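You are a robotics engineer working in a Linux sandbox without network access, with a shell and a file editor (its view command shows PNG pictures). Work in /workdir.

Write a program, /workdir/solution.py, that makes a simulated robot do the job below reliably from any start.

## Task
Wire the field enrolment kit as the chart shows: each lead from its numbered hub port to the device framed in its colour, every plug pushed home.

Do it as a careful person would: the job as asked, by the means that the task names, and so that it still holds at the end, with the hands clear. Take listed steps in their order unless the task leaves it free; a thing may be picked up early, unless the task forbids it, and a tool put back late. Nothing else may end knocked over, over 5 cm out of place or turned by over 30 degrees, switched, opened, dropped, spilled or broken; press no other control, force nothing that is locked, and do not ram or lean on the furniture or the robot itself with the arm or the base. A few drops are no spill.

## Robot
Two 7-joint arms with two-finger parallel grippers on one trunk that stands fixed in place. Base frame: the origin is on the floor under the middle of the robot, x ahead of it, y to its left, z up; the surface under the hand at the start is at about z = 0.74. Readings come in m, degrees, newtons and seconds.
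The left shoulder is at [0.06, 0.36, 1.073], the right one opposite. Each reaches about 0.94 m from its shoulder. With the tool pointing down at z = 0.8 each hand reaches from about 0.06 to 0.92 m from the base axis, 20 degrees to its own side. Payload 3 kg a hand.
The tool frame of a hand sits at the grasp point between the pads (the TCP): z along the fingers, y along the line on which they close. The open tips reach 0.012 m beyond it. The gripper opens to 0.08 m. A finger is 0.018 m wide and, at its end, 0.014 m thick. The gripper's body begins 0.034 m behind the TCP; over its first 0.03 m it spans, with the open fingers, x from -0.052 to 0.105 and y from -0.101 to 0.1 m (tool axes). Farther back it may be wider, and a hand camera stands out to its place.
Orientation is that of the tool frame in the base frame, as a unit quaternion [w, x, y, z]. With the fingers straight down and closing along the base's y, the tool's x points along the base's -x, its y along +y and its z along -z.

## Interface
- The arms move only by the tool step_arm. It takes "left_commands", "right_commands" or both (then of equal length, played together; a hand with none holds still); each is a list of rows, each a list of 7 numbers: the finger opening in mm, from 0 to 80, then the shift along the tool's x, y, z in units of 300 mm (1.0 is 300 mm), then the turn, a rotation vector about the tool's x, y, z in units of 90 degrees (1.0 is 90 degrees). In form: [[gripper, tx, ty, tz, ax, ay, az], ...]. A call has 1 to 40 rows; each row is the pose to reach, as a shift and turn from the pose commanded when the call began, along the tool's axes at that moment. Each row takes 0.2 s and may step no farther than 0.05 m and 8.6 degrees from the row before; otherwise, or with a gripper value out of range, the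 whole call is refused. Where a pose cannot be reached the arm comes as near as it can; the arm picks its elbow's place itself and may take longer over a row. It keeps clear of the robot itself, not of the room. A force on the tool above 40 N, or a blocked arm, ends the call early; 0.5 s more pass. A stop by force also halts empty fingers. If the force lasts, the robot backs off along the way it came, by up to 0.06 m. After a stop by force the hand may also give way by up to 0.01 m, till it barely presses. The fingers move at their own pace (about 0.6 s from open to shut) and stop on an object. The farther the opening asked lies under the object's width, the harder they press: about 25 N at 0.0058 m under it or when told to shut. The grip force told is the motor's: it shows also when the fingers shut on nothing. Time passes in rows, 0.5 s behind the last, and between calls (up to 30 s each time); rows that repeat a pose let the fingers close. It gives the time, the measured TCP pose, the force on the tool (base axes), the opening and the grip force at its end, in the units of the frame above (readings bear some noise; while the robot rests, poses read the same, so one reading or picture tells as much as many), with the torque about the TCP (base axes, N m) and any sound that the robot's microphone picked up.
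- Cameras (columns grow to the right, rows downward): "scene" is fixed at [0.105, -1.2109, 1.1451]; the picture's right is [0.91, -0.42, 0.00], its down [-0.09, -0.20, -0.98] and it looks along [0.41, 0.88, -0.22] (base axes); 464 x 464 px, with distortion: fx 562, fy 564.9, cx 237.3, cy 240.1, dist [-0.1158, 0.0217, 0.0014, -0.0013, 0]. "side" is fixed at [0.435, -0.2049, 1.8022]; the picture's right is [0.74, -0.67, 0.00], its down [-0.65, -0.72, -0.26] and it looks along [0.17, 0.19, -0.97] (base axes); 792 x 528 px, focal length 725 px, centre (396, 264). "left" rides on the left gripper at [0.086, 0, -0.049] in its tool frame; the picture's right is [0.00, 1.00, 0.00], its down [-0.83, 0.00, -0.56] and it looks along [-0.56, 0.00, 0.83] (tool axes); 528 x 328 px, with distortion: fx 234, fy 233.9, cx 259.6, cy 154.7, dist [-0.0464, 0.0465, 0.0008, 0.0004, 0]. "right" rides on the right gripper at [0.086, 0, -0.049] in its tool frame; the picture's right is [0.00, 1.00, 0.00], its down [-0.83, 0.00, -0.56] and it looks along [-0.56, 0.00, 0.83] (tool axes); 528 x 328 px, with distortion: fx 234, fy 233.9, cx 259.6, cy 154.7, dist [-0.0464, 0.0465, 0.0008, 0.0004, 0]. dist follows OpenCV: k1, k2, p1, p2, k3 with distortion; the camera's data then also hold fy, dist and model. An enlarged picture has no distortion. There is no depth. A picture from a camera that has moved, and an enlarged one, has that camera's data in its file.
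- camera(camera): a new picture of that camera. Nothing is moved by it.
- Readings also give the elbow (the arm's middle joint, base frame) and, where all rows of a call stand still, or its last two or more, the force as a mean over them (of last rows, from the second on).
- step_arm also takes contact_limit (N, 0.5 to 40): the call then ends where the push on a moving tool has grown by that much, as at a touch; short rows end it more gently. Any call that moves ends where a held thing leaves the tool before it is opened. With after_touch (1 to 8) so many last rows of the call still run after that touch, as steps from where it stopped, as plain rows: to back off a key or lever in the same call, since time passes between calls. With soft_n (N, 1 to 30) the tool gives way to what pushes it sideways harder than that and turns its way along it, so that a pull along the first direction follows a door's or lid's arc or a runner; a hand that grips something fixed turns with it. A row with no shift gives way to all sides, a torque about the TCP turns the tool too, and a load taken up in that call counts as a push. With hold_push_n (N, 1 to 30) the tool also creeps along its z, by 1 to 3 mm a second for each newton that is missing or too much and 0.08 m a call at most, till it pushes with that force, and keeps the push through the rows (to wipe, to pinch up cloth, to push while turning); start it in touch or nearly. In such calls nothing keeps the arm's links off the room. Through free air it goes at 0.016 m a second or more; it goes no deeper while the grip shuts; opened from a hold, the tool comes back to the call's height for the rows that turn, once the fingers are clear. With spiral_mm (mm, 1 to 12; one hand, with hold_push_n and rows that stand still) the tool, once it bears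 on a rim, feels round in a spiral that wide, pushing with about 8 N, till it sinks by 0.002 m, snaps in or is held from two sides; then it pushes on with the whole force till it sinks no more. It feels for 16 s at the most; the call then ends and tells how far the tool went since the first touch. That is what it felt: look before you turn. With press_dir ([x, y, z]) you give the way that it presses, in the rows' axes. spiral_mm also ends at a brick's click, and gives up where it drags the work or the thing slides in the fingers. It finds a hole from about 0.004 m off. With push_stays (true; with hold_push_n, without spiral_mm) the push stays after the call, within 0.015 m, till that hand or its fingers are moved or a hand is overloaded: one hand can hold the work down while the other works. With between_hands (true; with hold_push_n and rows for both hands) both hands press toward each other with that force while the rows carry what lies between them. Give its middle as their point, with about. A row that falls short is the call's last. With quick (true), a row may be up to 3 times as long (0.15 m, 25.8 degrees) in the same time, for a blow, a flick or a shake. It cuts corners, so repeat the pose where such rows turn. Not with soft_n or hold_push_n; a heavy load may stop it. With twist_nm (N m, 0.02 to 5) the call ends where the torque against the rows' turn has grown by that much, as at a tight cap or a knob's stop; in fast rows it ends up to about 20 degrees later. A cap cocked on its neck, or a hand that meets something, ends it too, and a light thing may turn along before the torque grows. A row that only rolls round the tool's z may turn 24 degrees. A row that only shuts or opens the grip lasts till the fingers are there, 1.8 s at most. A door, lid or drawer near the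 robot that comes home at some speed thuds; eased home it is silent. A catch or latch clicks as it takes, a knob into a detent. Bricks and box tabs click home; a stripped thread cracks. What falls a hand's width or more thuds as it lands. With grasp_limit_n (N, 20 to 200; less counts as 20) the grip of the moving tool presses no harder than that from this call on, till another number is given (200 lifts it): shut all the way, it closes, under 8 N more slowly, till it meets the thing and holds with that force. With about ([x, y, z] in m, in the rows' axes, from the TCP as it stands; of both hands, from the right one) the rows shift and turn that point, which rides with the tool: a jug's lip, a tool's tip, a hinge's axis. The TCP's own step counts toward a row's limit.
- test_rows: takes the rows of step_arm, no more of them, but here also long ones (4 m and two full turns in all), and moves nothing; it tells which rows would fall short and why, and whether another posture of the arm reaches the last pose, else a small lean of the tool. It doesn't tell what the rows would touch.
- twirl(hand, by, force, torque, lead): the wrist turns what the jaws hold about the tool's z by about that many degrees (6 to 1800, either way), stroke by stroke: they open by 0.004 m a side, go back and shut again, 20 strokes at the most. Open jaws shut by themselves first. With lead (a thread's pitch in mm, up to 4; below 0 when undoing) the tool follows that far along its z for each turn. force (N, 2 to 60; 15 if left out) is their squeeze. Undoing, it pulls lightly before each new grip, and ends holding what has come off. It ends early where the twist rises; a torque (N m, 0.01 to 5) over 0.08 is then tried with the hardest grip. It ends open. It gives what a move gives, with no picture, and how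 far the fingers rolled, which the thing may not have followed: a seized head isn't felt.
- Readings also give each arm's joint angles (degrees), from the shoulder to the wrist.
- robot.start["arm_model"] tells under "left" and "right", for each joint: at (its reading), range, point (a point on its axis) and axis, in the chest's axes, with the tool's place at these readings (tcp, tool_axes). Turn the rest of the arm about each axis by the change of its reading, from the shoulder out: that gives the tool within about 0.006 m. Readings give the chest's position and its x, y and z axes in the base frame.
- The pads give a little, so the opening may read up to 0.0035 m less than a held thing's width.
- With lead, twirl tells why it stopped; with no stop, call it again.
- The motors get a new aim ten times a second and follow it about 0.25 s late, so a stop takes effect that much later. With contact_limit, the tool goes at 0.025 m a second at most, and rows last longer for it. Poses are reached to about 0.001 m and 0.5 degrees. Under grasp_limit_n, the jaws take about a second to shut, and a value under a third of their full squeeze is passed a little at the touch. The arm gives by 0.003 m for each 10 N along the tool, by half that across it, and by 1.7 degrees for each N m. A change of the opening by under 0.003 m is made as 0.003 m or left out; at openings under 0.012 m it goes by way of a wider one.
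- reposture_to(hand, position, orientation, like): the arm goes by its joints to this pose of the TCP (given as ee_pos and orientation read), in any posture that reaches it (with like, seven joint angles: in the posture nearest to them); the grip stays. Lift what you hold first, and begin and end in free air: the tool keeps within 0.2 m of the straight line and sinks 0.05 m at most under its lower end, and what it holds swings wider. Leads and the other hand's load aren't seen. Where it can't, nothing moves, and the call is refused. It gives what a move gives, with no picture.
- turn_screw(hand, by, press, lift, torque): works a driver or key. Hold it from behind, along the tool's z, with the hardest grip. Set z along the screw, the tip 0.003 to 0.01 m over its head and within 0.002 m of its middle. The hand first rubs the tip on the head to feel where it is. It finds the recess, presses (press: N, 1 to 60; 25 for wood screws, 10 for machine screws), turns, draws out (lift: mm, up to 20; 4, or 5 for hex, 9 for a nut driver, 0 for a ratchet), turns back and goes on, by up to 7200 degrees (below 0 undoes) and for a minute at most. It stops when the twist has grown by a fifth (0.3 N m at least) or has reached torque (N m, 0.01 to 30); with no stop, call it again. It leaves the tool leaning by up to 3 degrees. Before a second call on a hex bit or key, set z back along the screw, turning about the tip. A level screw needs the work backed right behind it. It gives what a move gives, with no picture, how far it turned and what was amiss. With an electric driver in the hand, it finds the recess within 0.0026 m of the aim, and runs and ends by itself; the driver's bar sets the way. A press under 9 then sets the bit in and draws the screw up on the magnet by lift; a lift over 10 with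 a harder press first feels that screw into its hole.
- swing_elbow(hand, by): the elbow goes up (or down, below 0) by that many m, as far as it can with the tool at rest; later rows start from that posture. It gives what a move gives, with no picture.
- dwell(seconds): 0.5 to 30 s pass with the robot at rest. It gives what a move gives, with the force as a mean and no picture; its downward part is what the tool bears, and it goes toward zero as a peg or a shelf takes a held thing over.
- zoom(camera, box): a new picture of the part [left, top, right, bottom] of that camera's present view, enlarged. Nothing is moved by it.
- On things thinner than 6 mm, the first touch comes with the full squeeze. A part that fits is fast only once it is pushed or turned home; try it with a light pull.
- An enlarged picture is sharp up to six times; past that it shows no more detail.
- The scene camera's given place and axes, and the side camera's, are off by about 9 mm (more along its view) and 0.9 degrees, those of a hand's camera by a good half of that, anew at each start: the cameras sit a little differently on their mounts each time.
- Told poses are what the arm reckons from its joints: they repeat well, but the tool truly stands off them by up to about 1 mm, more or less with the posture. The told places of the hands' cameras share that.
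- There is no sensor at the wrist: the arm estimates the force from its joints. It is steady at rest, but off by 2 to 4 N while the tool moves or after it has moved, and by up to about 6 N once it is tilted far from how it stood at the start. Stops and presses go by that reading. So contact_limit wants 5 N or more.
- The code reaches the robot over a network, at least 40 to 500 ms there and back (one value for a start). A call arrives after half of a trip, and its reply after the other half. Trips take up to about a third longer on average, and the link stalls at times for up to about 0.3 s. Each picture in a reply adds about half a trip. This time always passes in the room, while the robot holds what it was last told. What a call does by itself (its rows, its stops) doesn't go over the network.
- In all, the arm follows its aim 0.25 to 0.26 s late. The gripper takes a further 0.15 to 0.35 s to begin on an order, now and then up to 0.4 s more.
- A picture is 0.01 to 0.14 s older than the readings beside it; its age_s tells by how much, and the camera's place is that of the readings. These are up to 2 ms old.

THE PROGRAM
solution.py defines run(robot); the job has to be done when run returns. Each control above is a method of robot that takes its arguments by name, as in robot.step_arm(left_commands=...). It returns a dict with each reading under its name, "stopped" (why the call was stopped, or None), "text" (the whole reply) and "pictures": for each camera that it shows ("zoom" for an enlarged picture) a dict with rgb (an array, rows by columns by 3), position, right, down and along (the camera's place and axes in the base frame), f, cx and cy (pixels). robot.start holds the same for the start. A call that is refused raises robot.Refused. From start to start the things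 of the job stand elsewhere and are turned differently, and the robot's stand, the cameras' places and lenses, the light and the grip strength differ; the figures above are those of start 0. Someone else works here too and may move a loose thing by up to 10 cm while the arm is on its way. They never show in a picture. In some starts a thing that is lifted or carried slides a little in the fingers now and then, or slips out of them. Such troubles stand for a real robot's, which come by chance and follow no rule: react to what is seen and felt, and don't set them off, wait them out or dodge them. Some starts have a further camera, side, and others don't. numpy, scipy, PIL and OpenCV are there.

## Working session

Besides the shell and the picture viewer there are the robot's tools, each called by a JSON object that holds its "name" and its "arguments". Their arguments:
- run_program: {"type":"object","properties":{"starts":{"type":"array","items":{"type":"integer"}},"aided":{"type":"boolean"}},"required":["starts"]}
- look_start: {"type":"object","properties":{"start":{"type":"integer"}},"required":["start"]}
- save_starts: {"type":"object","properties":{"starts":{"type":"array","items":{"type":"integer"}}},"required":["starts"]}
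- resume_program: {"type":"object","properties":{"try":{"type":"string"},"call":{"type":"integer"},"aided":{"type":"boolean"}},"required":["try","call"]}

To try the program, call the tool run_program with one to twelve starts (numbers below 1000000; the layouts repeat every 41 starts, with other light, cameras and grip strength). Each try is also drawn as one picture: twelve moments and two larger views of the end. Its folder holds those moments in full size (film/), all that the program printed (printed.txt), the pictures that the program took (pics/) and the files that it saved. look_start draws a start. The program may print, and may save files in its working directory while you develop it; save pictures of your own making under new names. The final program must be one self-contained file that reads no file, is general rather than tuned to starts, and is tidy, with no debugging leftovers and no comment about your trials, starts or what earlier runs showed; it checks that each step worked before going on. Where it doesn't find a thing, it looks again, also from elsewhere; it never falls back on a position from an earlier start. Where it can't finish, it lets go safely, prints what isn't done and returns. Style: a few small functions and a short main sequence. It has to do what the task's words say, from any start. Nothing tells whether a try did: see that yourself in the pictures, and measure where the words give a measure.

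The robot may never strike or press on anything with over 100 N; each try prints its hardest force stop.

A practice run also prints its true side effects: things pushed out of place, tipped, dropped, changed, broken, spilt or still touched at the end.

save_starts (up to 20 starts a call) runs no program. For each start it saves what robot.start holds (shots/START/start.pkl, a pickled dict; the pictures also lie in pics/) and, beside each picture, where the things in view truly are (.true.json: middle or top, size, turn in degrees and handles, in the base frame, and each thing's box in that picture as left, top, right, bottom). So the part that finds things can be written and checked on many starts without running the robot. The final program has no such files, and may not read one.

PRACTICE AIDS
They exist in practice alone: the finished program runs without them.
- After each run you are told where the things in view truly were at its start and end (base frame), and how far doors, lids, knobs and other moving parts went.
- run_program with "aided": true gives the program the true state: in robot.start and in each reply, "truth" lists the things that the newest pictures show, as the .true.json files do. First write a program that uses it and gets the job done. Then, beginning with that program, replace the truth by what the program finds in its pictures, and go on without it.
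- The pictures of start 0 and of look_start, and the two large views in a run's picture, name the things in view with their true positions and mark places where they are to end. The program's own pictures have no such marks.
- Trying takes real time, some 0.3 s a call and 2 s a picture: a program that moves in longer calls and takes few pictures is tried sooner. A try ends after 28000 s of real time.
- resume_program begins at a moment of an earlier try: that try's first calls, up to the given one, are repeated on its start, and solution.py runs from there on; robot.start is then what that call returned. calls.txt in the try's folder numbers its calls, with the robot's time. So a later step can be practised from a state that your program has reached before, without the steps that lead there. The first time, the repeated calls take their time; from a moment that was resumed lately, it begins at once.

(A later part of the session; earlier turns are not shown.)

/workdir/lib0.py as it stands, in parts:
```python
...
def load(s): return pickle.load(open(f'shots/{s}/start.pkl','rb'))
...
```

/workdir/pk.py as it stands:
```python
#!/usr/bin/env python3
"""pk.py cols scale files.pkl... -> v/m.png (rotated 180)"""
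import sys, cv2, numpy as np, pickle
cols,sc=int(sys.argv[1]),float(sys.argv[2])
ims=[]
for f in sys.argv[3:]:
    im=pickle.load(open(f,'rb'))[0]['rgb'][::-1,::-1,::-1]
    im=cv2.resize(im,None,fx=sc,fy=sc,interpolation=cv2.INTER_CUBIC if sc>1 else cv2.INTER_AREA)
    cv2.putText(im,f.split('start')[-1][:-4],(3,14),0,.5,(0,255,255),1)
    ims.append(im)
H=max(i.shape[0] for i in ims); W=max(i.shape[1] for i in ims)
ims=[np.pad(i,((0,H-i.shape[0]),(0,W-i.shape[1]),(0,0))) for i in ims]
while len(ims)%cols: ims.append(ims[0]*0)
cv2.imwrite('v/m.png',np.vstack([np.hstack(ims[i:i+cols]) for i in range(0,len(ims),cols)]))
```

```bash
cd /workdir && ls runs runs/012_start0 | head -150; cat runs/012_start0/printed.txt | grep -v "stops so far" | cut -c1-220 | head -330
```

```text
runs:
003_start0
004_start0
005_start0
006_start0
007_start0
008_start0
009_start0
010_start11
010_start27
010_start37
010_start5
011_start0
012_start0

runs/012_start0:
calls.txt
film
film.png
p003_calibrate.pkl
p005_calibrate.pkl
p007_calibrate.pkl
p009_calibrate.pkl
p011_calibrate.pkl
p014_calibrate.pkl
p016_calibrate.pkl
p018_calibrate.pkl
p020_calibrate.pkl
p022_calibrate.pkl
p024_read_chart.pkl
p027_find_devices.pkl
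p030_find_devices.pkl
p032_survey.pkl
p034_survey.pkl
p043_survey.pkl
p045_survey.pkl
p053_survey.pkl
p055_survey.pkl
p064_survey.pkl
p066_survey.pkl
p074_survey.pkl
p076_survey.pkl
p084_survey.pkl
p086_survey.pkl
p089_pick.pkl
p094_plug_in.pkl
p104_survey.pkl
p106_survey.pkl
p109_pick.pkl
p114_plug_in.pkl
p123_survey.pkl
p125_survey.pkl
p128_pick.pkl
p133_plug_in.pkl
p142_survey.pkl
p144_survey.pkl
p146_pick.pkl
p152_plug_in.pkl
p162_survey.pkl
p164_survey.pkl
p167_pick.pkl
p173_survey.pkl
p175_survey.pkl
p180_survey.pkl
p182_survey.pkl
p185_pick.pkl
p191_survey.pkl
p193_survey.pkl
p196_pick.pkl
p202_survey.pkl
p204_survey.pkl
p206_pick.pkl
p211_survey.pkl
p213_survey.pkl
p215_pick.pkl
p220_survey.pkl
p222_survey.pkl
p224_pick.pkl
p229_survey.pkl
p231_survey.pkl
p233_pick.pkl
p238_plug_in.pkl
p246_survey.pkl
p248_survey.pkl
p250_pick.pkl
p257_survey.pkl
p259_survey.pkl
p261_pick.pkl
p268_survey.pkl
p270_survey.pkl
p272_pick.pkl
p277_survey.pkl
p279_survey.pkl
p281_pick.pkl
p286_plug_in.pkl
p300_survey.pkl
p302_survey.pkl
p304_pick.pkl
p306_survey.pkl
p308_survey.pkl
p310_pick.pkl
p315_plug_in.pkl
p323_survey.pkl
p325_survey.pkl
p327_pick.pkl
p334_survey.pkl
p336_survey.pkl
p338_pick.pkl
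p345_survey.pkl
p347_survey.pkl
p349_pick.pkl
p354_survey.pkl
p356_survey.pkl
p358_pick.pkl
p363_survey.pkl
p365_survey.pkl
p367_pick.pkl
p372_survey.pkl
p374_survey.pkl
p376_pick.pkl
p381_plug_in.pkl
p389_survey.pkl
p391_survey.pkl
p393_pick.pkl
p398_survey.pkl
p400_survey.pkl
p402_pick.pkl
p407_survey.pkl
p409_survey.pkl
p412_survey.pkl
p414_pick.pkl
p419_survey.pkl
p421_survey.pkl
p424_survey.pkl
p426_pick.pkl
p432_survey.pkl
p434_survey.pkl
p437_pick.pkl
p443_survey.pkl
p445_survey.pkl
p448_pick.pkl
p453_plug_in.pkl
p462_survey.pkl
p464_survey.pkl
p466_pick.pkl
p471_survey.pkl
p473_survey.pkl
p475_pick.pkl
p482_survey.pkl
p484_survey.pkl
[11 t=15 r=15] calibrate -> ('left', True, array([ 0.7842, -0.1003,  0.7396,  0.0096]), array([ 0.0003,  0.0029,  0.0049, -0.1058, -0.476 ,  0.3941]))
[22 t=32 r=32] calibrate -> ('right', True, array([ 0.7845, -0.1   ,  0.7393,  0.0016]), array([-0.0064, -0.0001, -0.0036,  0.4288, -0.2997, -0.5534]))
[24 t=34 r=35] read_chart -> ['red', 'orange', 'white', 'green', 'yellow', 'purple', 'blue']
[30 t=51 r=50] find_devices -> {'orange': 197.4, 'green': 278.1, 'red': 359.7, 'yellow': -197.6, 'white': -277.5, 'blue': -357.3, 'purple': -437.3}
[34 t=59 r=58] survey -> ora(-25 354 86 0.96) whi(-46 283 85 0.77) blu(-88 273 88 0.91) whi(-91 639 -164 0.64) yel(-143 156 98 0.98) gre(-171 340 83 0.95) red(-212 190 107 0.97) pur(-222 263 89 1.00) whi(-32 -263 -90 0.8
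[34 t=59 r=58] hub_order -> ('white', 'orange', 'blue', 'yellow', 'red', 'purple', 'green')
[34 t=59 r=59] hook (-80.8 240.7 -156.0)
[36 t=65 r=64]      l to (-77.8 240.7 14.7 0.0 25.0 0.0) at (-77.7 240.8 15.1 0.1 25.1 0.1) F [0. 2. 1.] op 0.0 
[37 t=67 r=72] hook (-81.9 -241.4 -156.0)
[39 t=74 r=78]      r to (-78.8 -241.4 14.7 0.0 25.0 0.0) at (-78.3 -241.1 21.7 -0.1 25.4 -0.2) F [-1.  3. -1.] op 0.0 STOP
[40 t=76 r=83]      r to (-96.3 -241.1 20.7) at (-96.6 -242.0 21.4 -0.1 25.0 0.1) F [ 1.  1. -2.] op 0.0 
[45 t=82 r=90] survey -> ora(-26 354 86 0.97) whi(-46 282 83 0.79) yel(-149 156 103 0.99) blu(-165 271 101 0.96) gre(-172 340 82 0.97) red(-212 191 105 0.95) pur(-222 263 88 1.00) whi(-28 -262 -79 0.84) ora(-42 -187 -93 
[45 t=82 r=91] hook (-42.0 250.4 -120.0)
[47 t=88 r=96]      l to (-38.9 250.4 14.7 0.0 25.0 0.0) at (-39.3 250.6 15.2 -0.1 25.0 0.1) F [1. 1. 0.] op 0.0 
[48 t=91 r=108] hook (-96.8 -234.0 -156.0)
[50 t=97 r=114]      r to (-93.7 -234.0 14.7 0.0 25.0 0.0) at (-94.1 -234.2 15.5 0.2 25.0 -0.2) F [-1. -0.  3.] op 0.0 
[55 t=104 r=127] survey -> whi(-20 639 6 0.70) ora(-24 355 84 0.97) whi(-73 641 160 0.60) whi(-123 279 93 0.82) yel(-149 156 102 0.98) blu(-165 271 101 0.96) gre(-172 340 82 0.94) red(-212 191 105 0.94) pur(-222 263 88 1
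[55 t=104 r=127] hook (-17.8 354.7 -120.0)
[57 t=110 r=134]      l to (-14.7 354.7 14.7 0.0 25.0 0.0) at (-13.9 354.7 26.3 -0.0 25.1 -0.1) F [-2.  2. -1.] op 0.0 STOP
[58 t=111 r=140]      l to (-31.9 354.7 25.3) at (-32.3 354.3 26.9 -0.0 25.2 -0.1) F [-1.  2.  2.] op 0.0 
[59 t=112 r=143] hook (-36.6 -338.7 -120.0)
[61 t=118 r=149]      r to (-33.5 -338.7 14.7 0.0 25.0 0.0) at (-34.1 -338.0 15.3 -0.0 25.0 0.0) F [-1.  1.  1.] op 0.0 
[66 t=126 r=163] survey -> ora(-32 355 91 0.98) whi(-57 641 161 0.60) whi(-123 279 94 0.81) yel(-149 156 103 1.00) blu(-165 271 101 0.96) gre(-172 340 82 0.96) red(-212 191 105 0.95) pur(-222 263 88 1.00) whi(-29 -258 -8
[66 t=126 r=163] hook (-31.9 291.0 -120.0)
[68 t=132 r=170]      l to (-28.8 291.0 14.7 0.0 25.0 0.0) at (-29.0 290.3 19.2 -0.1 24.8 0.1) F [0. 1. 0.] op 0.0 STOP
[69 t=134 r=180] hook (-31.9 -147.0 -120.0)
[71 t=140 r=188]       > stopped in row 5 (right hand): the force on the tool passed its limit at 40 N (the readings are from after the stop); the commanded pose is now the me
[71 t=140 r=188]      r to (-28.8 -147.0 14.7 0.0 25.0 0.0) at (-29.0 -147.2 15.5 0.2 24.6 -0.2) F [ 1. -0.  1.] op 0.0 STOP
[76 t=148 r=210] survey -> whi(-27 638 13 0.66) whi(-86 638 -165 0.62) ora(-112 356 87 0.94) whi(-129 281 102 0.84) yel(-149 156 103 1.00) blu(-165 271 101 0.96) gre(-172 340 82 0.97) red(-213 191 106 0.95) pur(-222 263 
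[76 t=148 r=210] hook (-107.1 324.4 -120.0)
[78 t=154 r=217]      l to (-104.0 324.4 14.7 0.0 25.0 0.0) at (-103.9 324.1 15.5 0.1 25.0 -0.1) F [-1. -1.  3.] op 0.0 
[79 t=156 r=222] hook (-75.8 -204.6 -120.0)
[81 t=161 r=228]      r to (-72.7 -204.6 14.7 0.0 25.0 0.0) at (-72.4 -204.3 15.6 -0.1 25.0 -0.1) F [0. 0. 2.] op 0.0 
[86 t=168 r=244] survey -> whi(-16 638 7 0.67) whi(-58 640 20 0.61) whi(-88 639 -164 0.67) ora(-128 357 96 0.88) whi(-129 284 99 0.75) yel(-149 156 102 0.98) blu(-165 271 101 0.96) gre(-172 340 81 0.96) red(-212 191 105 
[86 t=168 r=244] pick whi(-129 284 99 0.75) ('white', 'hub') right (-128.1 278.1 14.8 99.0 14.0 -0.0) back 6 cost 0.00
[91 t=180 r=255]      r to (-129.8 279.9 14.8 105.0 14.0 -0.0) at (-129.0 280.6 18.0 105.1 14.1 -0.1) F [-1.  1.  4.] op 21.8 
[92 t=182 r=262]      r to (-129.5 280.1 16.1) at (-128.6 280.6 18.0 105.1 14.2 -0.4) F [-0.  1.  4.] op 16.3 
[92 t=182 r=262] pick -> right (-128.6 280.6 18.0 105.1 14.2 -0.4) back 6 cost 0.15
[92 t=182 r=262] plug_in ('white', 'hub')
[96 t=190 r=305]      r to (-21.0 38.0 52.5 0.0 14.2 0.0) at (-24.3 38.0 52.1 -0.2 14.4 -0.1) F [-2. -1. -0.] op 16.2 STOP
[97 t=191 r=308]      r to (-17.0) at (-20.4 38.1 52.3 -0.1 14.1 -0.2) F [-11.  -1.   2.] op 16.2 
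[98 t=192 r=310]       > heard: snap
[98 t=192 r=310]      r to (-15.3) at (-18.9 38.1 52.3 -0.2 14.1 -0.3) F [-12.   0.   1.] op 16.2 
[99 t=193 r=311]      r to (-18.9) at (-18.9 38.0 52.2 -0.2 14.4 -0.1) F [-2.  2. -2.] op 16.2 
[101 t=195 r=313] plug_in -> True
[106 t=208 r=327] survey -> whi(-16 639 8 0.66) ora(-127 349 101 0.89) yel(-149 157 101 0.97) blu(-165 271 101 0.93) gre(-172 340 81 0.98) red(-212 190 107 0.96) pur(-222 263 88 1.00) whi(-115 -268 -95 0.68) ora(-127 -18
[106 t=208 r=327] pick blu(-165 271 101 0.93) ('blue', 'hub') right (-163.5 265.1 14.8 101.0 14.0 -0.0) back 6 cost 0.19
[111 t=220 r=338]      r to (-165.0 267.5 14.8 103.0 14.0 -0.0) at (-165.2 267.5 17.4 103.1 14.3 0.1) F [-1.  0.  5.] op 20.5 
[112 t=221 r=345]      r to (-165.1 267.5 15.9) at (-165.2 267.7 17.5 103.2 14.0 -0.1) F [-2.  0.  5.] op 14.2 
[112 t=221 r=345] pick -> right (-165.2 267.7 17.5 103.2 14.0 -0.1) back 6 cost 0.17
[112 t=221 r=345] plug_in ('blue', 'hub')
[116 t=230 r=396]      r to (-21.0 -114.0 51.0 0.0 14.0 0.0) at (-26.0 -113.9 50.8 -0.2 14.0 -0.1) F [ 1.  2. -2.] op 14.2 STOP
[117 t=231 r=398]      r to (-17.0) at (-21.4 -113.8 51.1 -0.2 13.7 -0.1) F [-12.   0.   1.] op 14.2 
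[118 t=232 r=401]       > heard: snap
[118 t=232 r=401]      r to (-15.3) at (-19.4 -113.9 50.7 -0.3 13.7 -0.2) F [-11.  -0.   2.] op 14.2 
[119 t=233 r=403]      r to (-19.4) at (-19.4 -113.9 50.6 -0.2 14.1 -0.1) F [ 2.  1. -1.] op 14.2 
[121 t=235 r=405] plug_in -> True
[125 t=242 r=412] survey -> whi(-21 638 13 0.78) whi(-94 639 -180 0.67) ora(-128 349 101 0.90) yel(-149 157 101 0.97) gre(-174 341 82 0.95) red(-212 191 105 0.96) pur(-222 263 87 1.00) whi(-114 -269 -89 0.71) ora(-128 -1
[125 t=242 r=412] pick yel(-149 157 101 0.97) ('yellow', 'hub') right (-147.9 151.4 14.8 101.0 14.0 -0.0) back 6 cost -0.03
[130 t=254 r=421]      r to (-149.3 153.8 14.8 100.0 14.0 -0.0) at (-150.0 153.4 14.8 100.3 13.9 0.2) F [-3. -1. -1.] op 21.9 
[131 t=255 r=423]      r to (-149.6 153.6 14.8) at (-150.0 153.4 14.8 99.7 14.0 0.2) F [-3. -1. -1.] op 16.3 
[131 t=255 r=423] pick -> right (-150.0 153.4 14.8 99.7 14.0 0.2) back 6 cost -0.03
[131 t=255 r=423] plug_in ('yellow', 'hub')
[135 t=263 r=450]      r to (-21.0 -38.0 49.3 0.0 14.0 0.0) at (-27.1 -38.0 49.1 -0.3 13.9 0.2) F [-2.  1. -0.] op 16.3 STOP
[136 t=280 r=488]       > the right tool went since the first touch: [0.0026, -0.0002, 0.0009]
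[136 t=280 r=488]      r to (-27.1 -38.0 49.1) at (-24.2 -38.5 50.0 -0.1 13.6 0.2) F [-11.  -1.  -1.] op 16.3 
[137 t=281 r=492]       > heard: snap
[137 t=281 r=492]      r to (-17.0) at (-20.2 -38.1 49.8 -0.1 13.3 0.2) F [-24.  -3.   0.] op 16.3 
[138 t=282 r=493]      r to (-20.2) at (-20.2 -38.1 49.7 -0.1 13.4 0.2) F [-11.  -1.  -2.] op 16.3 
[140 t=285 r=496] plug_in -> True
[144 t=292 r=503] survey -> whi(-22 637 11 0.78) whi(-59 640 160 0.61) ora(-127 349 101 0.88) gre(-173 341 81 0.95) red(-212 191 105 0.94) pur(-222 263 89 1.00) whi(-116 -268 -96 0.70) ora(-127 -179 -112 0.86) yel(-128 -
[144 t=292 r=503] pick red(-177 -351 -86 0.98) ('red', 'hub') right (-177.4 -345.3 14.8 -86.0 14.0 0.0) back 6 cost -0.01
[148 t=299 r=510]      r to (-177.3 -345.7 14.8 -87.0 14.0 0.0) at (-176.1 -345.2 14.9 -86.9 13.8 0.1) F [-1. -0.  1.] op 17.0 
[149 t=300 r=513]      r to (-176.8 -345.5 14.9) at (-176.1 -345.2 15.0 -86.9 13.8 0.1) F [-1. -0.  1.] op 11.4 
[149 t=300 r=513] pick -> right (-176.1 -345.2 15.0 -86.9 13.8 0.1) back 6 cost 0.05
[149 t=300 r=513] plug_in ('red', 'hub')
[154 t=313 r=565]      r to (-21.0 114.0 49.0 0.0 13.8 0.0) at (-25.5 114.1 48.7 -0.1 14.1 0.0) F [ 2.  1. -0.] op 11.4 STOP
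[155 t=314 r=567]      r to (-17.0) at (-22.1 114.1 49.1 -0.1 13.7 -0.1) F [-14.  -2.   2.] op 11.4 
[156 t=315 r=569]       > heard: snap
[156 t=315 r=569]      r to (-15.3) at (-20.2 113.9 49.0 -0.1 13.7 -0.1) F [-13.  -2.   1.] op 11.4 
[157 t=316 r=570]      r to (-20.2) at (-20.3 113.8 48.8 0.0 14.1 0.1) F [ 4.  3. -2.] op 11.4 
[159 t=319 r=573] plug_in -> True
[164 t=334 r=583] survey -> whi(-22 639 9 0.76) ora(-127 350 102 0.90) gre(-173 342 82 0.96) red(-200 230 150 0.99) pur(-224 264 87 1.00) whi(-115 -269 -90 0.69) ora(-126 -178 -113 0.86) yel(-128 -401 -75 0.97) blu(-167 
[164 t=334 r=583] pick pur(-224 264 87 1.00) ('purple', 'hub') right (-224.6 258.3 14.8 87.0 14.0 -0.0) back 6 cost -0.03
[166 t=342 r=588]       > right hand out of reach, approached as far as the arm can: row 13 (row 13: joint 1 at its end (1 is at the shoulder); short by 0.042 m and 7.0 degrees
[168 t=343 r=590]       > right hand out of reach, approached as far as the arm can: row 1 (row 1: joint 1 at its end (1 is at the shoulder); short by 0.036 m and 2.0 degrees)
[169 t=344 r=590]       > right hand out of reach, approached as far as the arm can: row 3 (row 3: joint 1, 2 at its end (1 is at the shoulder); short by 0.005 m and 0.0 degree
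[169 t=344 r=590]      r to (-224.8 260.3 14.8 86.0 14.0 -0.0) at (-221.0 218.6 127.4 80.6 12.1 0.1) F [-1. -0. -0.] op 26.4 
[170 t=345 r=591] pick -> None
[175 t=360 r=603] survey -> whi(-21 638 8 0.73) ora(-128 349 101 0.92) gre(-173 342 82 0.95) red(-200 230 150 0.98) pur(-224 263 87 1.00) whi(-110 -270 -83 0.68) ora(-127 -178 -113 0.85) yel(-128 -400 -76 0.98) blu(-167 
[175 t=360 r=603] hook (-107.3 -237.8 -120.0)
[177 t=365 r=608]      r to (-104.2 -237.8 14.7 0.0 25.0 0.0) at (-104.0 -238.2 16.1 0.1 25.0 -0.1) F [0. 2. 1.] op 0.0 
[182 t=372 r=625] survey -> whi(-22 638 9 0.73) ora(-128 349 102 0.88) gre(-173 342 82 0.94) red(-200 230 150 0.99) pur(-224 264 88 1.00) ora(-126 -179 -112 0.91) whi(-126 -268 -96 0.69) yel(-128 -402 -76 0.97) blu(-168 
[182 t=372 r=625] pick pur(-224 264 88 1.00) ('purple', 'hub') right (-224.2 258.0 14.8 88.0 14.0 -0.0) back 6 cost -0.02
[184 t=380 r=631]       > right hand out of reach, approached as far as the arm can: row 13 (row 13: joint 1 at its end (1 is at the shoulder); short by 0.042 m and 7.0 degrees
[186 t=381 r=632]       > right hand out of reach, approached as far as the arm can: row 1 (row 1: joint 1 at its end (1 is at the shoulder); short by 0.036 m and 2.0 degrees)
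[187 t=383 r=633]       > right hand out of reach, approached as far as the arm can: row 3 (row 3: joint 1, 2 at its end (1 is at the shoulder); short by 0.005 m and 0.0 degree
[187 t=383 r=633]      r to (-224.6 260.0 14.8 87.0 14.0 -0.0) at (-220.5 218.3 127.6 81.3 12.3 -0.1) F [ 0. -2. -1.] op 26.4 
[188 t=384 r=634] pick -> None
[193 t=399 r=647] survey -> whi(-20 637 3 0.72) whi(-72 637 -173 0.67) ora(-127 349 101 0.94) gre(-173 341 82 0.96) red(-200 230 150 0.99) pur(-224 264 85 1.00) whi(-124 -269 -91 0.68) ora(-127 -179 -113 0.91) yel(-128 -
[193 t=399 r=647] pick pur(-224 264 85 1.00) ('purple', 'hub') right (-224.5 257.7 14.8 85.0 14.0 -0.0) back 6 cost -0.03
[195 t=407 r=652]       > right hand out of reach, approached as far as the arm can: row 13 (row 13: joint 1 at its end (1 is at the shoulder); short by 0.042 m and 7.0 degrees
[197 t=408 r=653]       > right hand out of reach, approached as far as the arm can: row 1 (row 1: joint 1, 2 at its end (1 is at the shoulder); short by 0.029 m and 2.0 degree
[198 t=410 r=655]       > right hand out of reach, approached as far as the arm can: row 4 (row 4: joint 1, 2 at its end (1 is at the shoulder); short by 0.005 m and 0.0 degree
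[198 t=410 r=655]      r to (-224.2 260.0 14.8 85.0 14.0 -0.0) at (-221.8 221.4 117.1 79.4 12.7 -0.2) F [-2.  1.  0.] op 26.4 
[199 t=411 r=655] pick -> None
[204 t=424 r=666] survey -> whi(-63 639 161 0.61) ora(-127 349 102 0.91) gre(-173 341 82 0.96) red(-201 230 150 0.98) pur(-224 264 86 1.00) ora(-127 -179 -114 0.92) yel(-128 -401 -74 0.96) whi(-128 -268 -101 0.72) blu(-1
[204 t=424 r=666] pick gre(-254 -198 -95 0.98) ('green', 'hub') right (-253.1 -192.4 14.8 -95.0 14.0 0.0) back 6 cost -0.00
[205 t=429 r=669]       > right hand out of reach, approached as far as the arm can: row 14 (row 14: joint 1, 7 at its end (1 is at the shoulder); short by 0.016 m and 8.0 degr
[207 t=430 r=670]       > right hand out of reach, approached as far as the arm can: row 1 (row 1: joint 1, 7 at its end (1 is at the shoulder); short by 0.032 m and 2.0 degree
< truncated lines 261-362 >
... out of reach, approached as far as the arm can: row 1 (row 1: joint 3, 7 at its end (1 is at the shoulder); short by 0.021 m and 1.0 degree
[369 t=706 r=1082]       > right hand out of reach, approached as far as the arm can: row 5 (row 5: joint 3, 7 at its end (1 is at the shoulder); short by 0.006 m and 1.0 degree
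[369 t=706 r=1082]      r to (-182.8 -302.0 14.8 -92.0 14.0 0.0) at (-181.8 -301.6 67.1 -91.4 12.8 -1.0) F [-2. -0.  1.] op 20.0 
[370 t=708 r=1083] pick -> None
[374 t=714 r=1089] survey -> whi(-23 636 2 0.62) gre(-139 275 -31 0.66) red(-182 306 56 0.89) pur(-239 251 68 1.00) ora(-126 -177 -110 0.88) whi(-129 -265 -103 0.63) blu(-183 -304 -92 0.90) pur(-231 -280 -100 1.00) gre(-
[374 t=714 r=1089] pick red(-182 306 56 0.89) ('red', 'device') left (-185.4 301.4 14.8 56.0 14.0 -0.0) back 6 cost 0.09
[378 t=721 r=1098]      l to (-184.3 302.3 14.8 57.0 14.0 -0.0) at (-183.5 302.1 18.2 57.2 14.1 -0.1) F [-0.  2.  3.] op 16.5 STOP
[379 t=722 r=1102]      l to (-183.5 302.1 18.2) at (-184.2 302.0 17.8 57.2 14.0 -0.2) F [1. 1. 4.] op 11.2 
[379 t=722 r=1102] pick -> left (-184.2 302.0 17.8 57.2 14.0 -0.2) back 6 cost 0.11
[379 t=722 r=1102] plug_in ('red', 'device')
[383 t=729 r=1122]      l to (-21.0 359.7 51.8 0.0 14.0 0.0) at (-25.1 360.1 51.8 0.0 14.3 0.1) F [-1.  1. -3.] op 11.2 STOP
[384 t=730 r=1126]       > heard: snap
[384 t=730 r=1126]      l to (-17.0) at (-20.7 360.0 52.1 0.1 14.0 0.2) F [-14.   3.   2.] op 11.2 
[385 t=731 r=1128]      l to (-20.7) at (-20.8 360.1 51.9 0.1 14.3 0.1) F [-1.  2. -1.] op 11.2 
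[387 t=733 r=1130] plug_in -> True
[391 t=738 r=1134] survey -> whi(-16 639 7 0.64) gre(-139 280 -29 0.61) pur(-239 251 68 1.00) ora(-126 -177 -110 0.87) whi(-129 -264 -102 0.62) blu(-183 -304 -92 0.89) pur(-231 -280 -99 1.00) gre(-250 -182 -106 0.94)
[391 t=738 r=1134] pick pur(-231 -280 -99 1.00) ('purple', 'device') right (-228.9 -269.1 15.6 -99.0 24.0 0.0) back 11 cost 0.00
[392 t=742 r=1137]       > right hand out of reach, approached as far as the arm can: row 14 (row 14: joint 1, 7 at its end (1 is at the shoulder); short by 0.01 m and 6.0 degre
[394 t=743 r=1139]       > right hand out of reach, approached as far as the arm can: row 1 (row 1: joint 1, 7 at its end (1 is at the shoulder); short by 0.035 m and 4.0 degree
[395 t=744 r=1140]       > right hand out of reach, approached as far as the arm can: row 3 (row 3: joint 1, 3, 7 at its end (1 is at the shoulder); short by 0.006 m and 1.0 deg
[395 t=744 r=1140]      r to (-229.1 -270.4 15.6 -98.0 24.0 0.0) at (-221.3 -269.9 136.1 -86.9 18.7 -0.7) F [ 0. -0. -1.] op 26.6 
[396 t=745 r=1140] pick -> None
[400 t=751 r=1147] survey -> whi(-70 639 -165 0.63) gre(-140 280 -32 0.62) pur(-239 251 68 1.00) ora(-125 -176 -109 0.89) whi(-129 -267 -105 0.62) blu(-183 -304 -93 0.88) pur(-230 -280 -100 1.00) gre(-249 -182 -107 0.94)
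[400 t=751 r=1147] pick pur(-230 -280 -100 1.00) ('purple', 'device') right (-228.1 -269.5 15.6 -100.0 24.0 0.0) back 11 cost 0.01
[401 t=756 r=1150]       > right hand out of reach, approached as far as the arm can: row 14 (row 14: joint 1, 7 at its end (1 is at the shoulder); short by 0.01 m and 6.0 degre
[403 t=757 r=1152]       > right hand out of reach, approached as far as the arm can: row 1 (row 1: joint 1, 7 at its end (1 is at the shoulder); short by 0.035 m and 4.0 degree
[404 t=758 r=1152]       > right hand out of reach, approached as far as the arm can: row 3 (row 3: joint 1, 3, 7 at its end (1 is at the shoulder); short by 0.006 m and 1.0 deg
[404 t=758 r=1152]      r to (-228.6 -270.5 15.6 -99.0 24.0 0.0) at (-220.0 -270.4 136.8 -87.7 18.2 -1.0) F [ 0. -1.  0.] op 25.9 
[405 t=759 r=1153] pick -> None
[412 t=772 r=1167] survey -> whi(-21 639 9 0.75) whi(-40 37 -160 0.63) whi(-91 637 -162 0.63) gre(-141 287 -26 0.85) pur(-239 251 67 1.00) ora(-127 -180 -108 0.91) whi(-130 -279 -100 0.64) blu(-183 -304 -92 0.88) pur(-23
[412 t=772 r=1167] pick pur(-231 -280 -99 1.00) ('purple', 'device') right (-228.9 -269.1 15.6 -99.0 24.0 0.0) back 11 cost 0.00
[413 t=777 r=1171]       > right hand out of reach, approached as far as the arm can: row 13 (row 13: joint 1, 7 at its end (1 is at the shoulder); short by 0.004 m and 2.0 degr
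[415 t=778 r=1172]       > right hand out of reach, approached as far as the arm can: row 1 (row 1: joint 1, 7 at its end (1 is at the shoulder); short by 0.037 m and 5.0 degree
[416 t=779 r=1173]       > right hand out of reach, approached as far as the arm can: row 3 (row 3: joint 1, 7 at its end (1 is at the shoulder); short by 0.005 m and 1.0 degree
[416 t=779 r=1173]      r to (-229.0 -270.7 15.6 -97.0 24.0 0.0) at (-216.1 -233.8 135.9 -83.8 16.9 -0.8) F [-1. -1.  0.] op 25.9 
[417 t=780 r=1174] pick -> None
[424 t=795 r=1189] survey -> whi(-22 639 9 0.78) whi(-40 37 -160 0.63) gre(-141 287 -25 0.83) pur(-239 252 67 1.00) ora(-126 -179 -109 0.91) whi(-130 -278 -100 0.63) blu(-182 -305 -91 0.87) pur(-230 -280 -100 1.00) gre(-
[424 t=795 r=1189] pick pur(-239 252 67 1.00) ('purple', 'hub') right (-241.3 246.1 14.8 67.0 14.0 -0.0) back 6 cost 0.08
[425 t=800 r=1192]       > right hand out of reach, approached as far as the arm can: row 10 (row 10: joint 1 at its end (1 is at the shoulder); short by 0.006 m and 1.0 degrees
[427 t=800 r=1193]       > right hand out of reach, approached as far as the arm can: row 1 (row 1: joint 1, 2 at its end (1 is at the shoulder); short by 0.013 m and 1.0 degree
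[428 t=802 r=1195]       > right hand out of reach, approached as far as the arm can: row 5 (row 5: joint 1, 2 at its end (1 is at the shoulder); short by 0.005 m and 0.0 degree
[428 t=802 r=1195]      r to (-240.9 247.8 14.8 68.0 14.0 -0.0) at (-234.2 223.7 99.3 61.7 12.2 0.1) F [-0. -0.  0.] op 25.9 
[429 t=803 r=1196] pick -> None
[434 t=818 r=1208] survey -> whi(-16 640 11 0.65) gre(-140 280 -32 0.61) pur(-239 251 68 1.00) whi(-124 -269 -93 0.63) ora(-126 -178 -110 0.88) blu(-182 -305 -91 0.89) pur(-230 -281 -98 1.00) gre(-249 -182 -107 0.95)
[434 t=818 r=1208] pick pur(-239 251 68 1.00) ('purple', 'hub') right (-241.6 245.8 14.8 68.0 14.0 -0.0) back 6 cost 0.10
[436 t=827 r=1215]       > right hand out of reach, approached as far as the arm can: row 13 (row 13: joint 1 at its end (1 is at the shoulder); short by 0.017 m and 2.0 degrees
[438 t=828 r=1216]       > right hand out of reach, approached as far as the arm can: row 1 (row 1: joint 1 at its end (1 is at the shoulder); short by 0.029 m and 0.0 degrees)
[439 t=829 r=1217]       > right hand out of reach, approached as far as the arm can: row 3 (row 3: joint 1 at its end (1 is at the shoulder); short by 0.005 m and 0.0 degrees)
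[439 t=829 r=1217]      r to (-240.0 248.5 14.8 67.0 14.0 -0.0) at (-236.9 228.5 116.0 65.4 13.0 -0.2) F [ 0. -0.  0.] op 25.9 
[440 t=830 r=1218] pick -> None
[445 t=845 r=1231] survey -> whi(-21 639 10 0.74) gre(-139 280 -29 0.63) pur(-239 251 67 1.00) whi(-125 -268 -98 0.64) ora(-126 -178 -109 0.86) blu(-182 -305 -91 0.88) pur(-230 -280 -100 1.00) gre(-249 -181 -106 0.93)
[445 t=845 r=1231] pick gre(-249 -181 -106 0.93) ('green', 'hub') left (-247.1 -174.6 15.5 -106.0 22.0 0.0) back 7 cost 0.17
[450 t=856 r=1242]      l to (-248.0 -176.0 15.5 -107.0 22.0 0.0) at (-247.7 -175.6 15.6 -107.0 22.0 -0.1) F [-3.  2. -0.] op 22.4 
[451 t=857 r=1244]      l to (-247.8 -175.8 15.5) at (-247.7 -175.6 15.6 -107.0 22.0 -0.1) F [-3.  3. -1.] op 16.2 
[451 t=857 r=1244] pick -> left (-247.7 -175.6 15.6 -107.0 22.0 -0.1) back 7 cost 0.15
[451 t=857 r=1244] plug_in ('green', 'hub')
[455 t=865 r=1290]      l to (-22.0 0.0 50.1 0.0 22.0 0.0) at (-26.7 0.4 49.7 0.1 21.8 -0.1) F [-2. -0. -2.] op 16.2 STOP
[456 t=866 r=1295]      l to (-18.0) at (-22.6 -0.0 49.7 0.4 21.7 0.2) F [-17.   7.   2.] op 16.2 
[457 t=867 r=1299]       > heard: snap
[457 t=867 r=1299]      l to (-16.3) at (-20.2 0.1 49.4 0.2 21.7 0.1) F [-13.   4.   0.] op 16.2 
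[458 t=868 r=1301]      l to (-20.2) at (-20.3 0.2 49.3 0.1 22.0 -0.1) F [ 1. -2. -4.] op 16.2 
[460 t=871 r=1305] plug_in -> True
[464 t=877 r=1311] survey -> whi(-82 639 -160 0.60) gre(-133 291 -41 0.66) pur(-252 277 80 1.00) ora(-126 -177 -110 0.87) whi(-128 -268 -101 0.64) blu(-183 -305 -89 0.92) pur(-221 -262 -90 0.99)
[464 t=877 r=1311] pick whi(-128 -268 -101 0.64) ('white', 'device') right (-127.2 -261.8 14.8 -101.0 14.0 0.0) back 6 cost -0.01
[465 t=882 r=1315]       > right hand out of reach, approached as far as the arm can: row 15 (row 15: joint 1, 7 at its end (1 is at the shoulder); short by 0.008 m and 5.0 degr
[467 t=883 r=1316]       > right hand out of reach, approached as far as the arm can: row 1 (row 1: joint 1, 7 at its end (1 is at the shoulder); short by 0.024 m and 2.0 degree
[468 t=884 r=1317]       > right hand out of reach, approached as far as the arm can: row 4 (row 4: joint 1, 3, 7 at its end (1 is at the shoulder); short by 0.005 m and 1.0 deg
[468 t=884 r=1317]      r to (-130.6 -268.8 14.8 -100.0 14.0 0.0) at (-129.3 -267.2 110.6 -95.9 11.7 -0.9) F [ 0. -1.  1.] op 21.6 
[469 t=885 r=1318] pick -> None
[473 t=892 r=1324] survey -> whi(-21 638 9 0.76) whi(-68 641 164 0.60) gre(-133 289 -44 0.64) pur(-252 277 79 1.00) ora(-125 -177 -109 0.87) whi(-129 -267 -105 0.62) blu(-183 -305 -89 0.89) pur(-220 -261 -90 1.00)
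[473 t=892 r=1324] pick whi(-21 638 9 0.76) ('white', 'device') left (-26.6 637.4 14.8 9.0 14.0 -0.0) back 6 cost 1.06
[477 t=899 r=1330]      l to (-29.0 627.5 14.8 2.0 14.0 -0.0) at (-29.4 627.4 15.3 1.9 14.1 -0.1) F [-1.  1. -2.] op 21.8 
[478 t=900 r=1331]      l to (-29.2 627.4 15.0) at (-29.3 627.3 15.3 2.0 13.7 0.1) F [-1.  1. -1.] op 0.0 
[480 t=902 r=1333] pick -> None
[484 t=908 r=1339] survey -> whi(-16 639 9 0.64) whi(-58 641 160 0.62) gre(-132 291 -39 0.68) pur(-252 277 81 1.00) ora(-126 -177 -110 0.86) whi(-129 -264 -102 0.62) blu(-183 -305 -89 0.91) pur(-221 -261 -91 1.00)
[484 t=908 r=1339] pick gre(-132 291 -39 0.68) ('green', 'device') left (-136.7 294.4 14.8 -39.0 14.0 0.0) back 6 cost -0.02
[488 t=914 r=1344]      l to (-134.3 288.5 14.8 -40.0 14.0 0.0) at (-134.4 288.5 14.8 -40.1 13.9 -0.2) F [ 2.  2. -2.] op 21.4 
[489 t=915 r=1347]      l to (-134.3 288.5 14.8) at (-134.4 288.6 14.7 -40.1 13.9 -0.2) F [ 2.  2. -2.] op 10.6 
[491 t=918 r=1351] pick -> None
[495 t=922 r=1357] survey -> whi(-21 639 13 0.75) whi(-96 639 -166 0.66) gre(-134 288 -45 0.64) pur(-254 277 82 1.00) ora(-125 -177 -109 0.86) whi(-129 -264 -103 0.62) blu(-183 -305 -90 0.90) pur(-221 -262 -90 1.00)
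[495 t=922 r=1357] pick gre(-134 288 -45 0.64) ('green', 'device') left (-138.6 292.6 14.8 -45.0 14.0 0.0) back 6 cost -0.02
[499 t=928 r=1362]      l to (-134.7 286.8 14.8 -43.0 14.0 0.0) at (-134.9 286.9 14.7 -42.9 14.0 -0.2) F [ 1.  1. -1.] op 21.8 
[500 t=930 r=1365]      l to (-134.8 286.8 14.8) at (-134.9 287.1 14.6 -42.9 14.0 -0.2) F [ 1.  1. -1.] op 10.6 
[502 t=932 r=1368] pick -> None
[506 t=937 r=1373] survey -> whi(-21 640 10 0.71) whi(-91 639 166 0.61) gre(-135 288 -47 0.64) pur(-255 276 81 1.00) whi(-125 -269 -94 0.63) ora(-126 -178 -109 0.85) blu(-183 -305 -90 0.87) pur(-221 -262 -90 1.00)
[506 t=937 r=1374] pick blu(-183 -305 -90 0.87) ('blue', 'device') right (-183.3 -298.7 14.8 -90.0 14.0 0.0) back 6 cost 0.04
[509 t=943 r=1379]       > right hand out of reach, approached as far as the arm can: row 1 (row 1: joint 3, 7 at its end (1 is at the shoulder); short by 0.011 m and 1.0 degree
[510 t=944 r=1380]       > right hand out of reach, approached as far as the arm can: row 5 (row 5: joint 3, 7 at its end (1 is at the shoulder); short by 0.006 m and 1.0 degree
[510 t=944 r=1380]      r to (-183.7 -301.7 14.8 -90.0 14.0 0.0) at (-181.8 -302.0 58.0 -89.5 12.9 -0.9) F [-0.  0. -0.] op 19.8 
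[511 t=946 r=1381] pick -> None
[515 t=952 r=1387] survey -> gre(-135 288 -47 0.65) pur(-255 276 80 1.00) whi(-124 -269 -92 0.62) ora(-125 -176 -109 0.88) blu(-183 -305 -90 0.87) pur(-221 -262 -90 1.00)
[515 t=952 r=1387] pick blu(-183 -305 -90 0.87) ('blue', 'device') right (-183.0 -298.7 14.8 -90.0 14.0 0.0) back 6 cost 0.04
[518 t=958 r=1392]       > right hand out of reach, approached as far as the arm can: row 2 (row 2: joint 3, 7 at its end (1 is at the shoulder); short by 0.031 m and 1.0 degree
[519 t=960 r=1393]       > right hand out of reach, approached as far as the arm can: row 5 (row 5: joint 3, 7 at its end (1 is at the shoulder); short by 0.006 m and 1.0 degree
[519 t=960 r=1393]      r to (-183.9 -302.0 14.8 -88.0 14.0 0.0) at (-182.3 -302.8 48.4 -88.1 13.1 -1.0) F [-2. -1. -0.] op 19.8 
[520 t=960 r=1394] pick -> None
[524 t=966 r=1400] survey -> gre(-134 290 -39 0.64) pur(-254 276 80 1.00) whi(-125 -268 -93 0.63) ora(-125 -176 -109 0.88) blu(-183 -305 -90 0.88) pur(-221 -262 -90 0.99)
[524 t=966 r=1400] pick pur(-221 -262 -90 0.99) ('purple', 'device') right (-220.7 -251.0 15.6 -90.0 24.0 0.0) back 11 cost 0.02
[525 t=970 r=1403]       > right hand out of reach, approached as far as the arm can: row 13 (row 13: joint 1, 7 at its end (1 is at the shoulder); short by 0.003 m and 2.0 degr
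[527 t=971 r=1405]       > right hand out of reach, approached as far as the arm can: row 1 (row 1: joint 1, 7 at its end (1 is at the shoulder); short by 0.033 m and 3.0 degree
[528 t=973 r=1406]       > right hand out of reach, approached as far as the arm can: row 3 (row 3: joint 1, 7 at its end (1 is at the shoulder); short by 0.006 m and 1.0 degree
[528 t=973 r=1406]      r to (-220.3 -251.3 15.6 -90.0 24.0 0.0) at (-215.6 -254.0 130.8 -81.7 19.5 -0.8) F [-1. -1. -0.] op 26.2 
[529 t=974 r=1406] pick -> None
[533 t=980 r=1413] survey -> gre(-134 290 -39 0.64) pur(-255 276 83 1.00) whi(-125 -268 -93 0.62) ora(-126 -177 -110 0.88) blu(-183 -305 -89 0.88) pur(-221 -262 -90 1.00)
[533 t=980 r=1413] pick pur(-221 -262 -90 1.00) ('purple', 'device') right (-220.7 -251.0 15.6 -90.0 24.0 0.0) back 11 cost 0.02
[534 t=984 r=1416]       > right hand out of reach, approached as far as the arm can: row 13 (row 13: joint 1, 7 at its end (1 is at the shoulder); short by 0.003 m and 2.0 degr
[536 t=985 r=1418]       > right hand out of reach, approached as far as the arm can: row 1 (row 1: joint 1, 7 at its end (1 is at the shoulder); short by 0.033 m and 3.0 degree
[537 t=986 r=1418]       > right hand out of reach, approached as far as the arm can: row 3 (row 3: joint 1, 7 at its end (1 is at the shoulder); short by 0.006 m and 1.0 degree
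[537 t=986 r=1418]      r to (-220.3 -251.3 15.6 -90.0 24.0 0.0) at (-215.5 -253.7 130.8 -81.7 19.6 -1.2) F [-0. -1. -0.] op 25.6 
[538 t=987 r=1419] pick -> None
[542 t=993 r=1425] survey -> whi(-20 638 7 0.71) gre(-135 288 -48 0.64) pur(-255 276 81 1.00) ora(-126 -177 -110 0.86) whi(-126 -269 -97 0.64) blu(-183 -305 -90 0.87) pur(-221 -262 -90 1.00)
[544 t=1000 r=1430] DONE 8 [('orange', 'hub'), ('purple', 'hub'), ('green', 'device'), ('white', 'device'), ('blue', 'device'), ('purple', 'device')]
```

```bash
cd /workdir && python3 pk.py 3 1.0 runs/012_start0/p*_plug_in.pkl && python3 -c "
import pickle,numpy as np
np.set_printoptions(suppress=True,precision=4,linewidth=200)
s=pickle.load(open('shots/0/start.pkl','rb'))
for k,v in s['arm_model'].items():
    print(k)
    for a,b in v.items(): print('  ',a,b)
print([k for k in s])
"; sed -n 1,12p runs/012_start0/calls.txt | cut -c1-250
```

```text
left
   at [13.07, 3.93, 6.82, 108.04, -0.49, 68.05, 20.12]
   range [[-164.0, 164.0], [-99.0, 99.0], [-164.0, 164.0], [6.0, 174.0], [-164.0, 164.0], [-33.0, 179.0], [-209.0, 119.0]]
   point [[0.06, 0.36, 0.0], [0.06, 0.36, 0.0], [0.0811, 0.3551, 0.3153], [0.1585, 0.3271, 0.3096], [0.5223, 0.195, 0.2427], [0.5223, 0.195, 0.2427], [0.6049, 0.1648, 0.1357]]
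   axis [[0.0, 0.0, -1.0], [0.2261, 0.9741, 0.0], [-0.0668, 0.0155, -0.9976], [0.34, 0.9404, -0.0082], [-0.8713, 0.3182, 0.3737], [0.343, 0.9393, -0.0002], [0.0, 0.0002, 1.0]]
   slides [False, False, False, False, False, False, False]
   tcp [0.6049, 0.1647, 0.0357]
   tool_axes [[-1.0, -0.001, 0.0], [-0.001, 1.0, -0.0002], [0.0, -0.0002, -1.0]]
right
   at [2.84, -18.04, 4.42, 137.16, 1.59, 60.85, 6.25]
   range [[-164.0, 164.0], [-99.0, 99.0], [-164.0, 164.0], [6.0, 174.0], [-164.0, 164.0], [-33.0, 179.0], [-209.0, 119.0]]
   point [[0.06, -0.36, 0.0], [0.06, -0.36, 0.0], [-0.0378, -0.3648, 0.3005], [0.04, -0.3546, 0.3259], [0.4131, -0.3114, 0.2109], [0.4131, -0.3114, 0.2109], [0.5005, -0.3017, 0.1038]]
   axis [[0.0, 0.0, 1.0], [-0.0495, 0.9988, 0.0], [-0.3094, -0.0153, 0.9508], [-0.1224, 0.9922, -0.0238], [0.868, 0.0954, -0.4872], [-0.1091, 0.994, 0.0003], [-0.0002, 0.0003, -1.0]]
   slides [False, False, False, False, False, False, False]
   tcp [0.5005, -0.3017, 0.0038]
   tool_axes [[-1.0, -0.0002, 0.0002], [-0.0002, 1.0, 0.0003], [-0.0002, 0.0003, -1.0]]
['stopped', 'text', 't', 'left_ee_pos', 'left_orientation', 'left_ft_force', 'left_torque', 'left_opening', 'left_grasp_force', 'left_joint angles', 'left_elbow', 'right_ee_pos', 'right_orientation', 'right_ft_force', 'right_torque', 'right_opening', 'right_grasp_force', 'right_joint angles', 'right_elbow', 'chest position', 'chest axes', 'pictures', 'arm_model']
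1 4.1 s step_arm
2 6.4 s step_arm
3 6.5 s zoom
4 8.6 s step_arm
5 8.6 s zoom
6 10.7 s step_arm
7 10.8 s zoom
8 12.4 s step_arm
9 12.5 s zoom
10 14.6 s step_arm
11 14.7 s zoom
12 19.3 s step_arm
```

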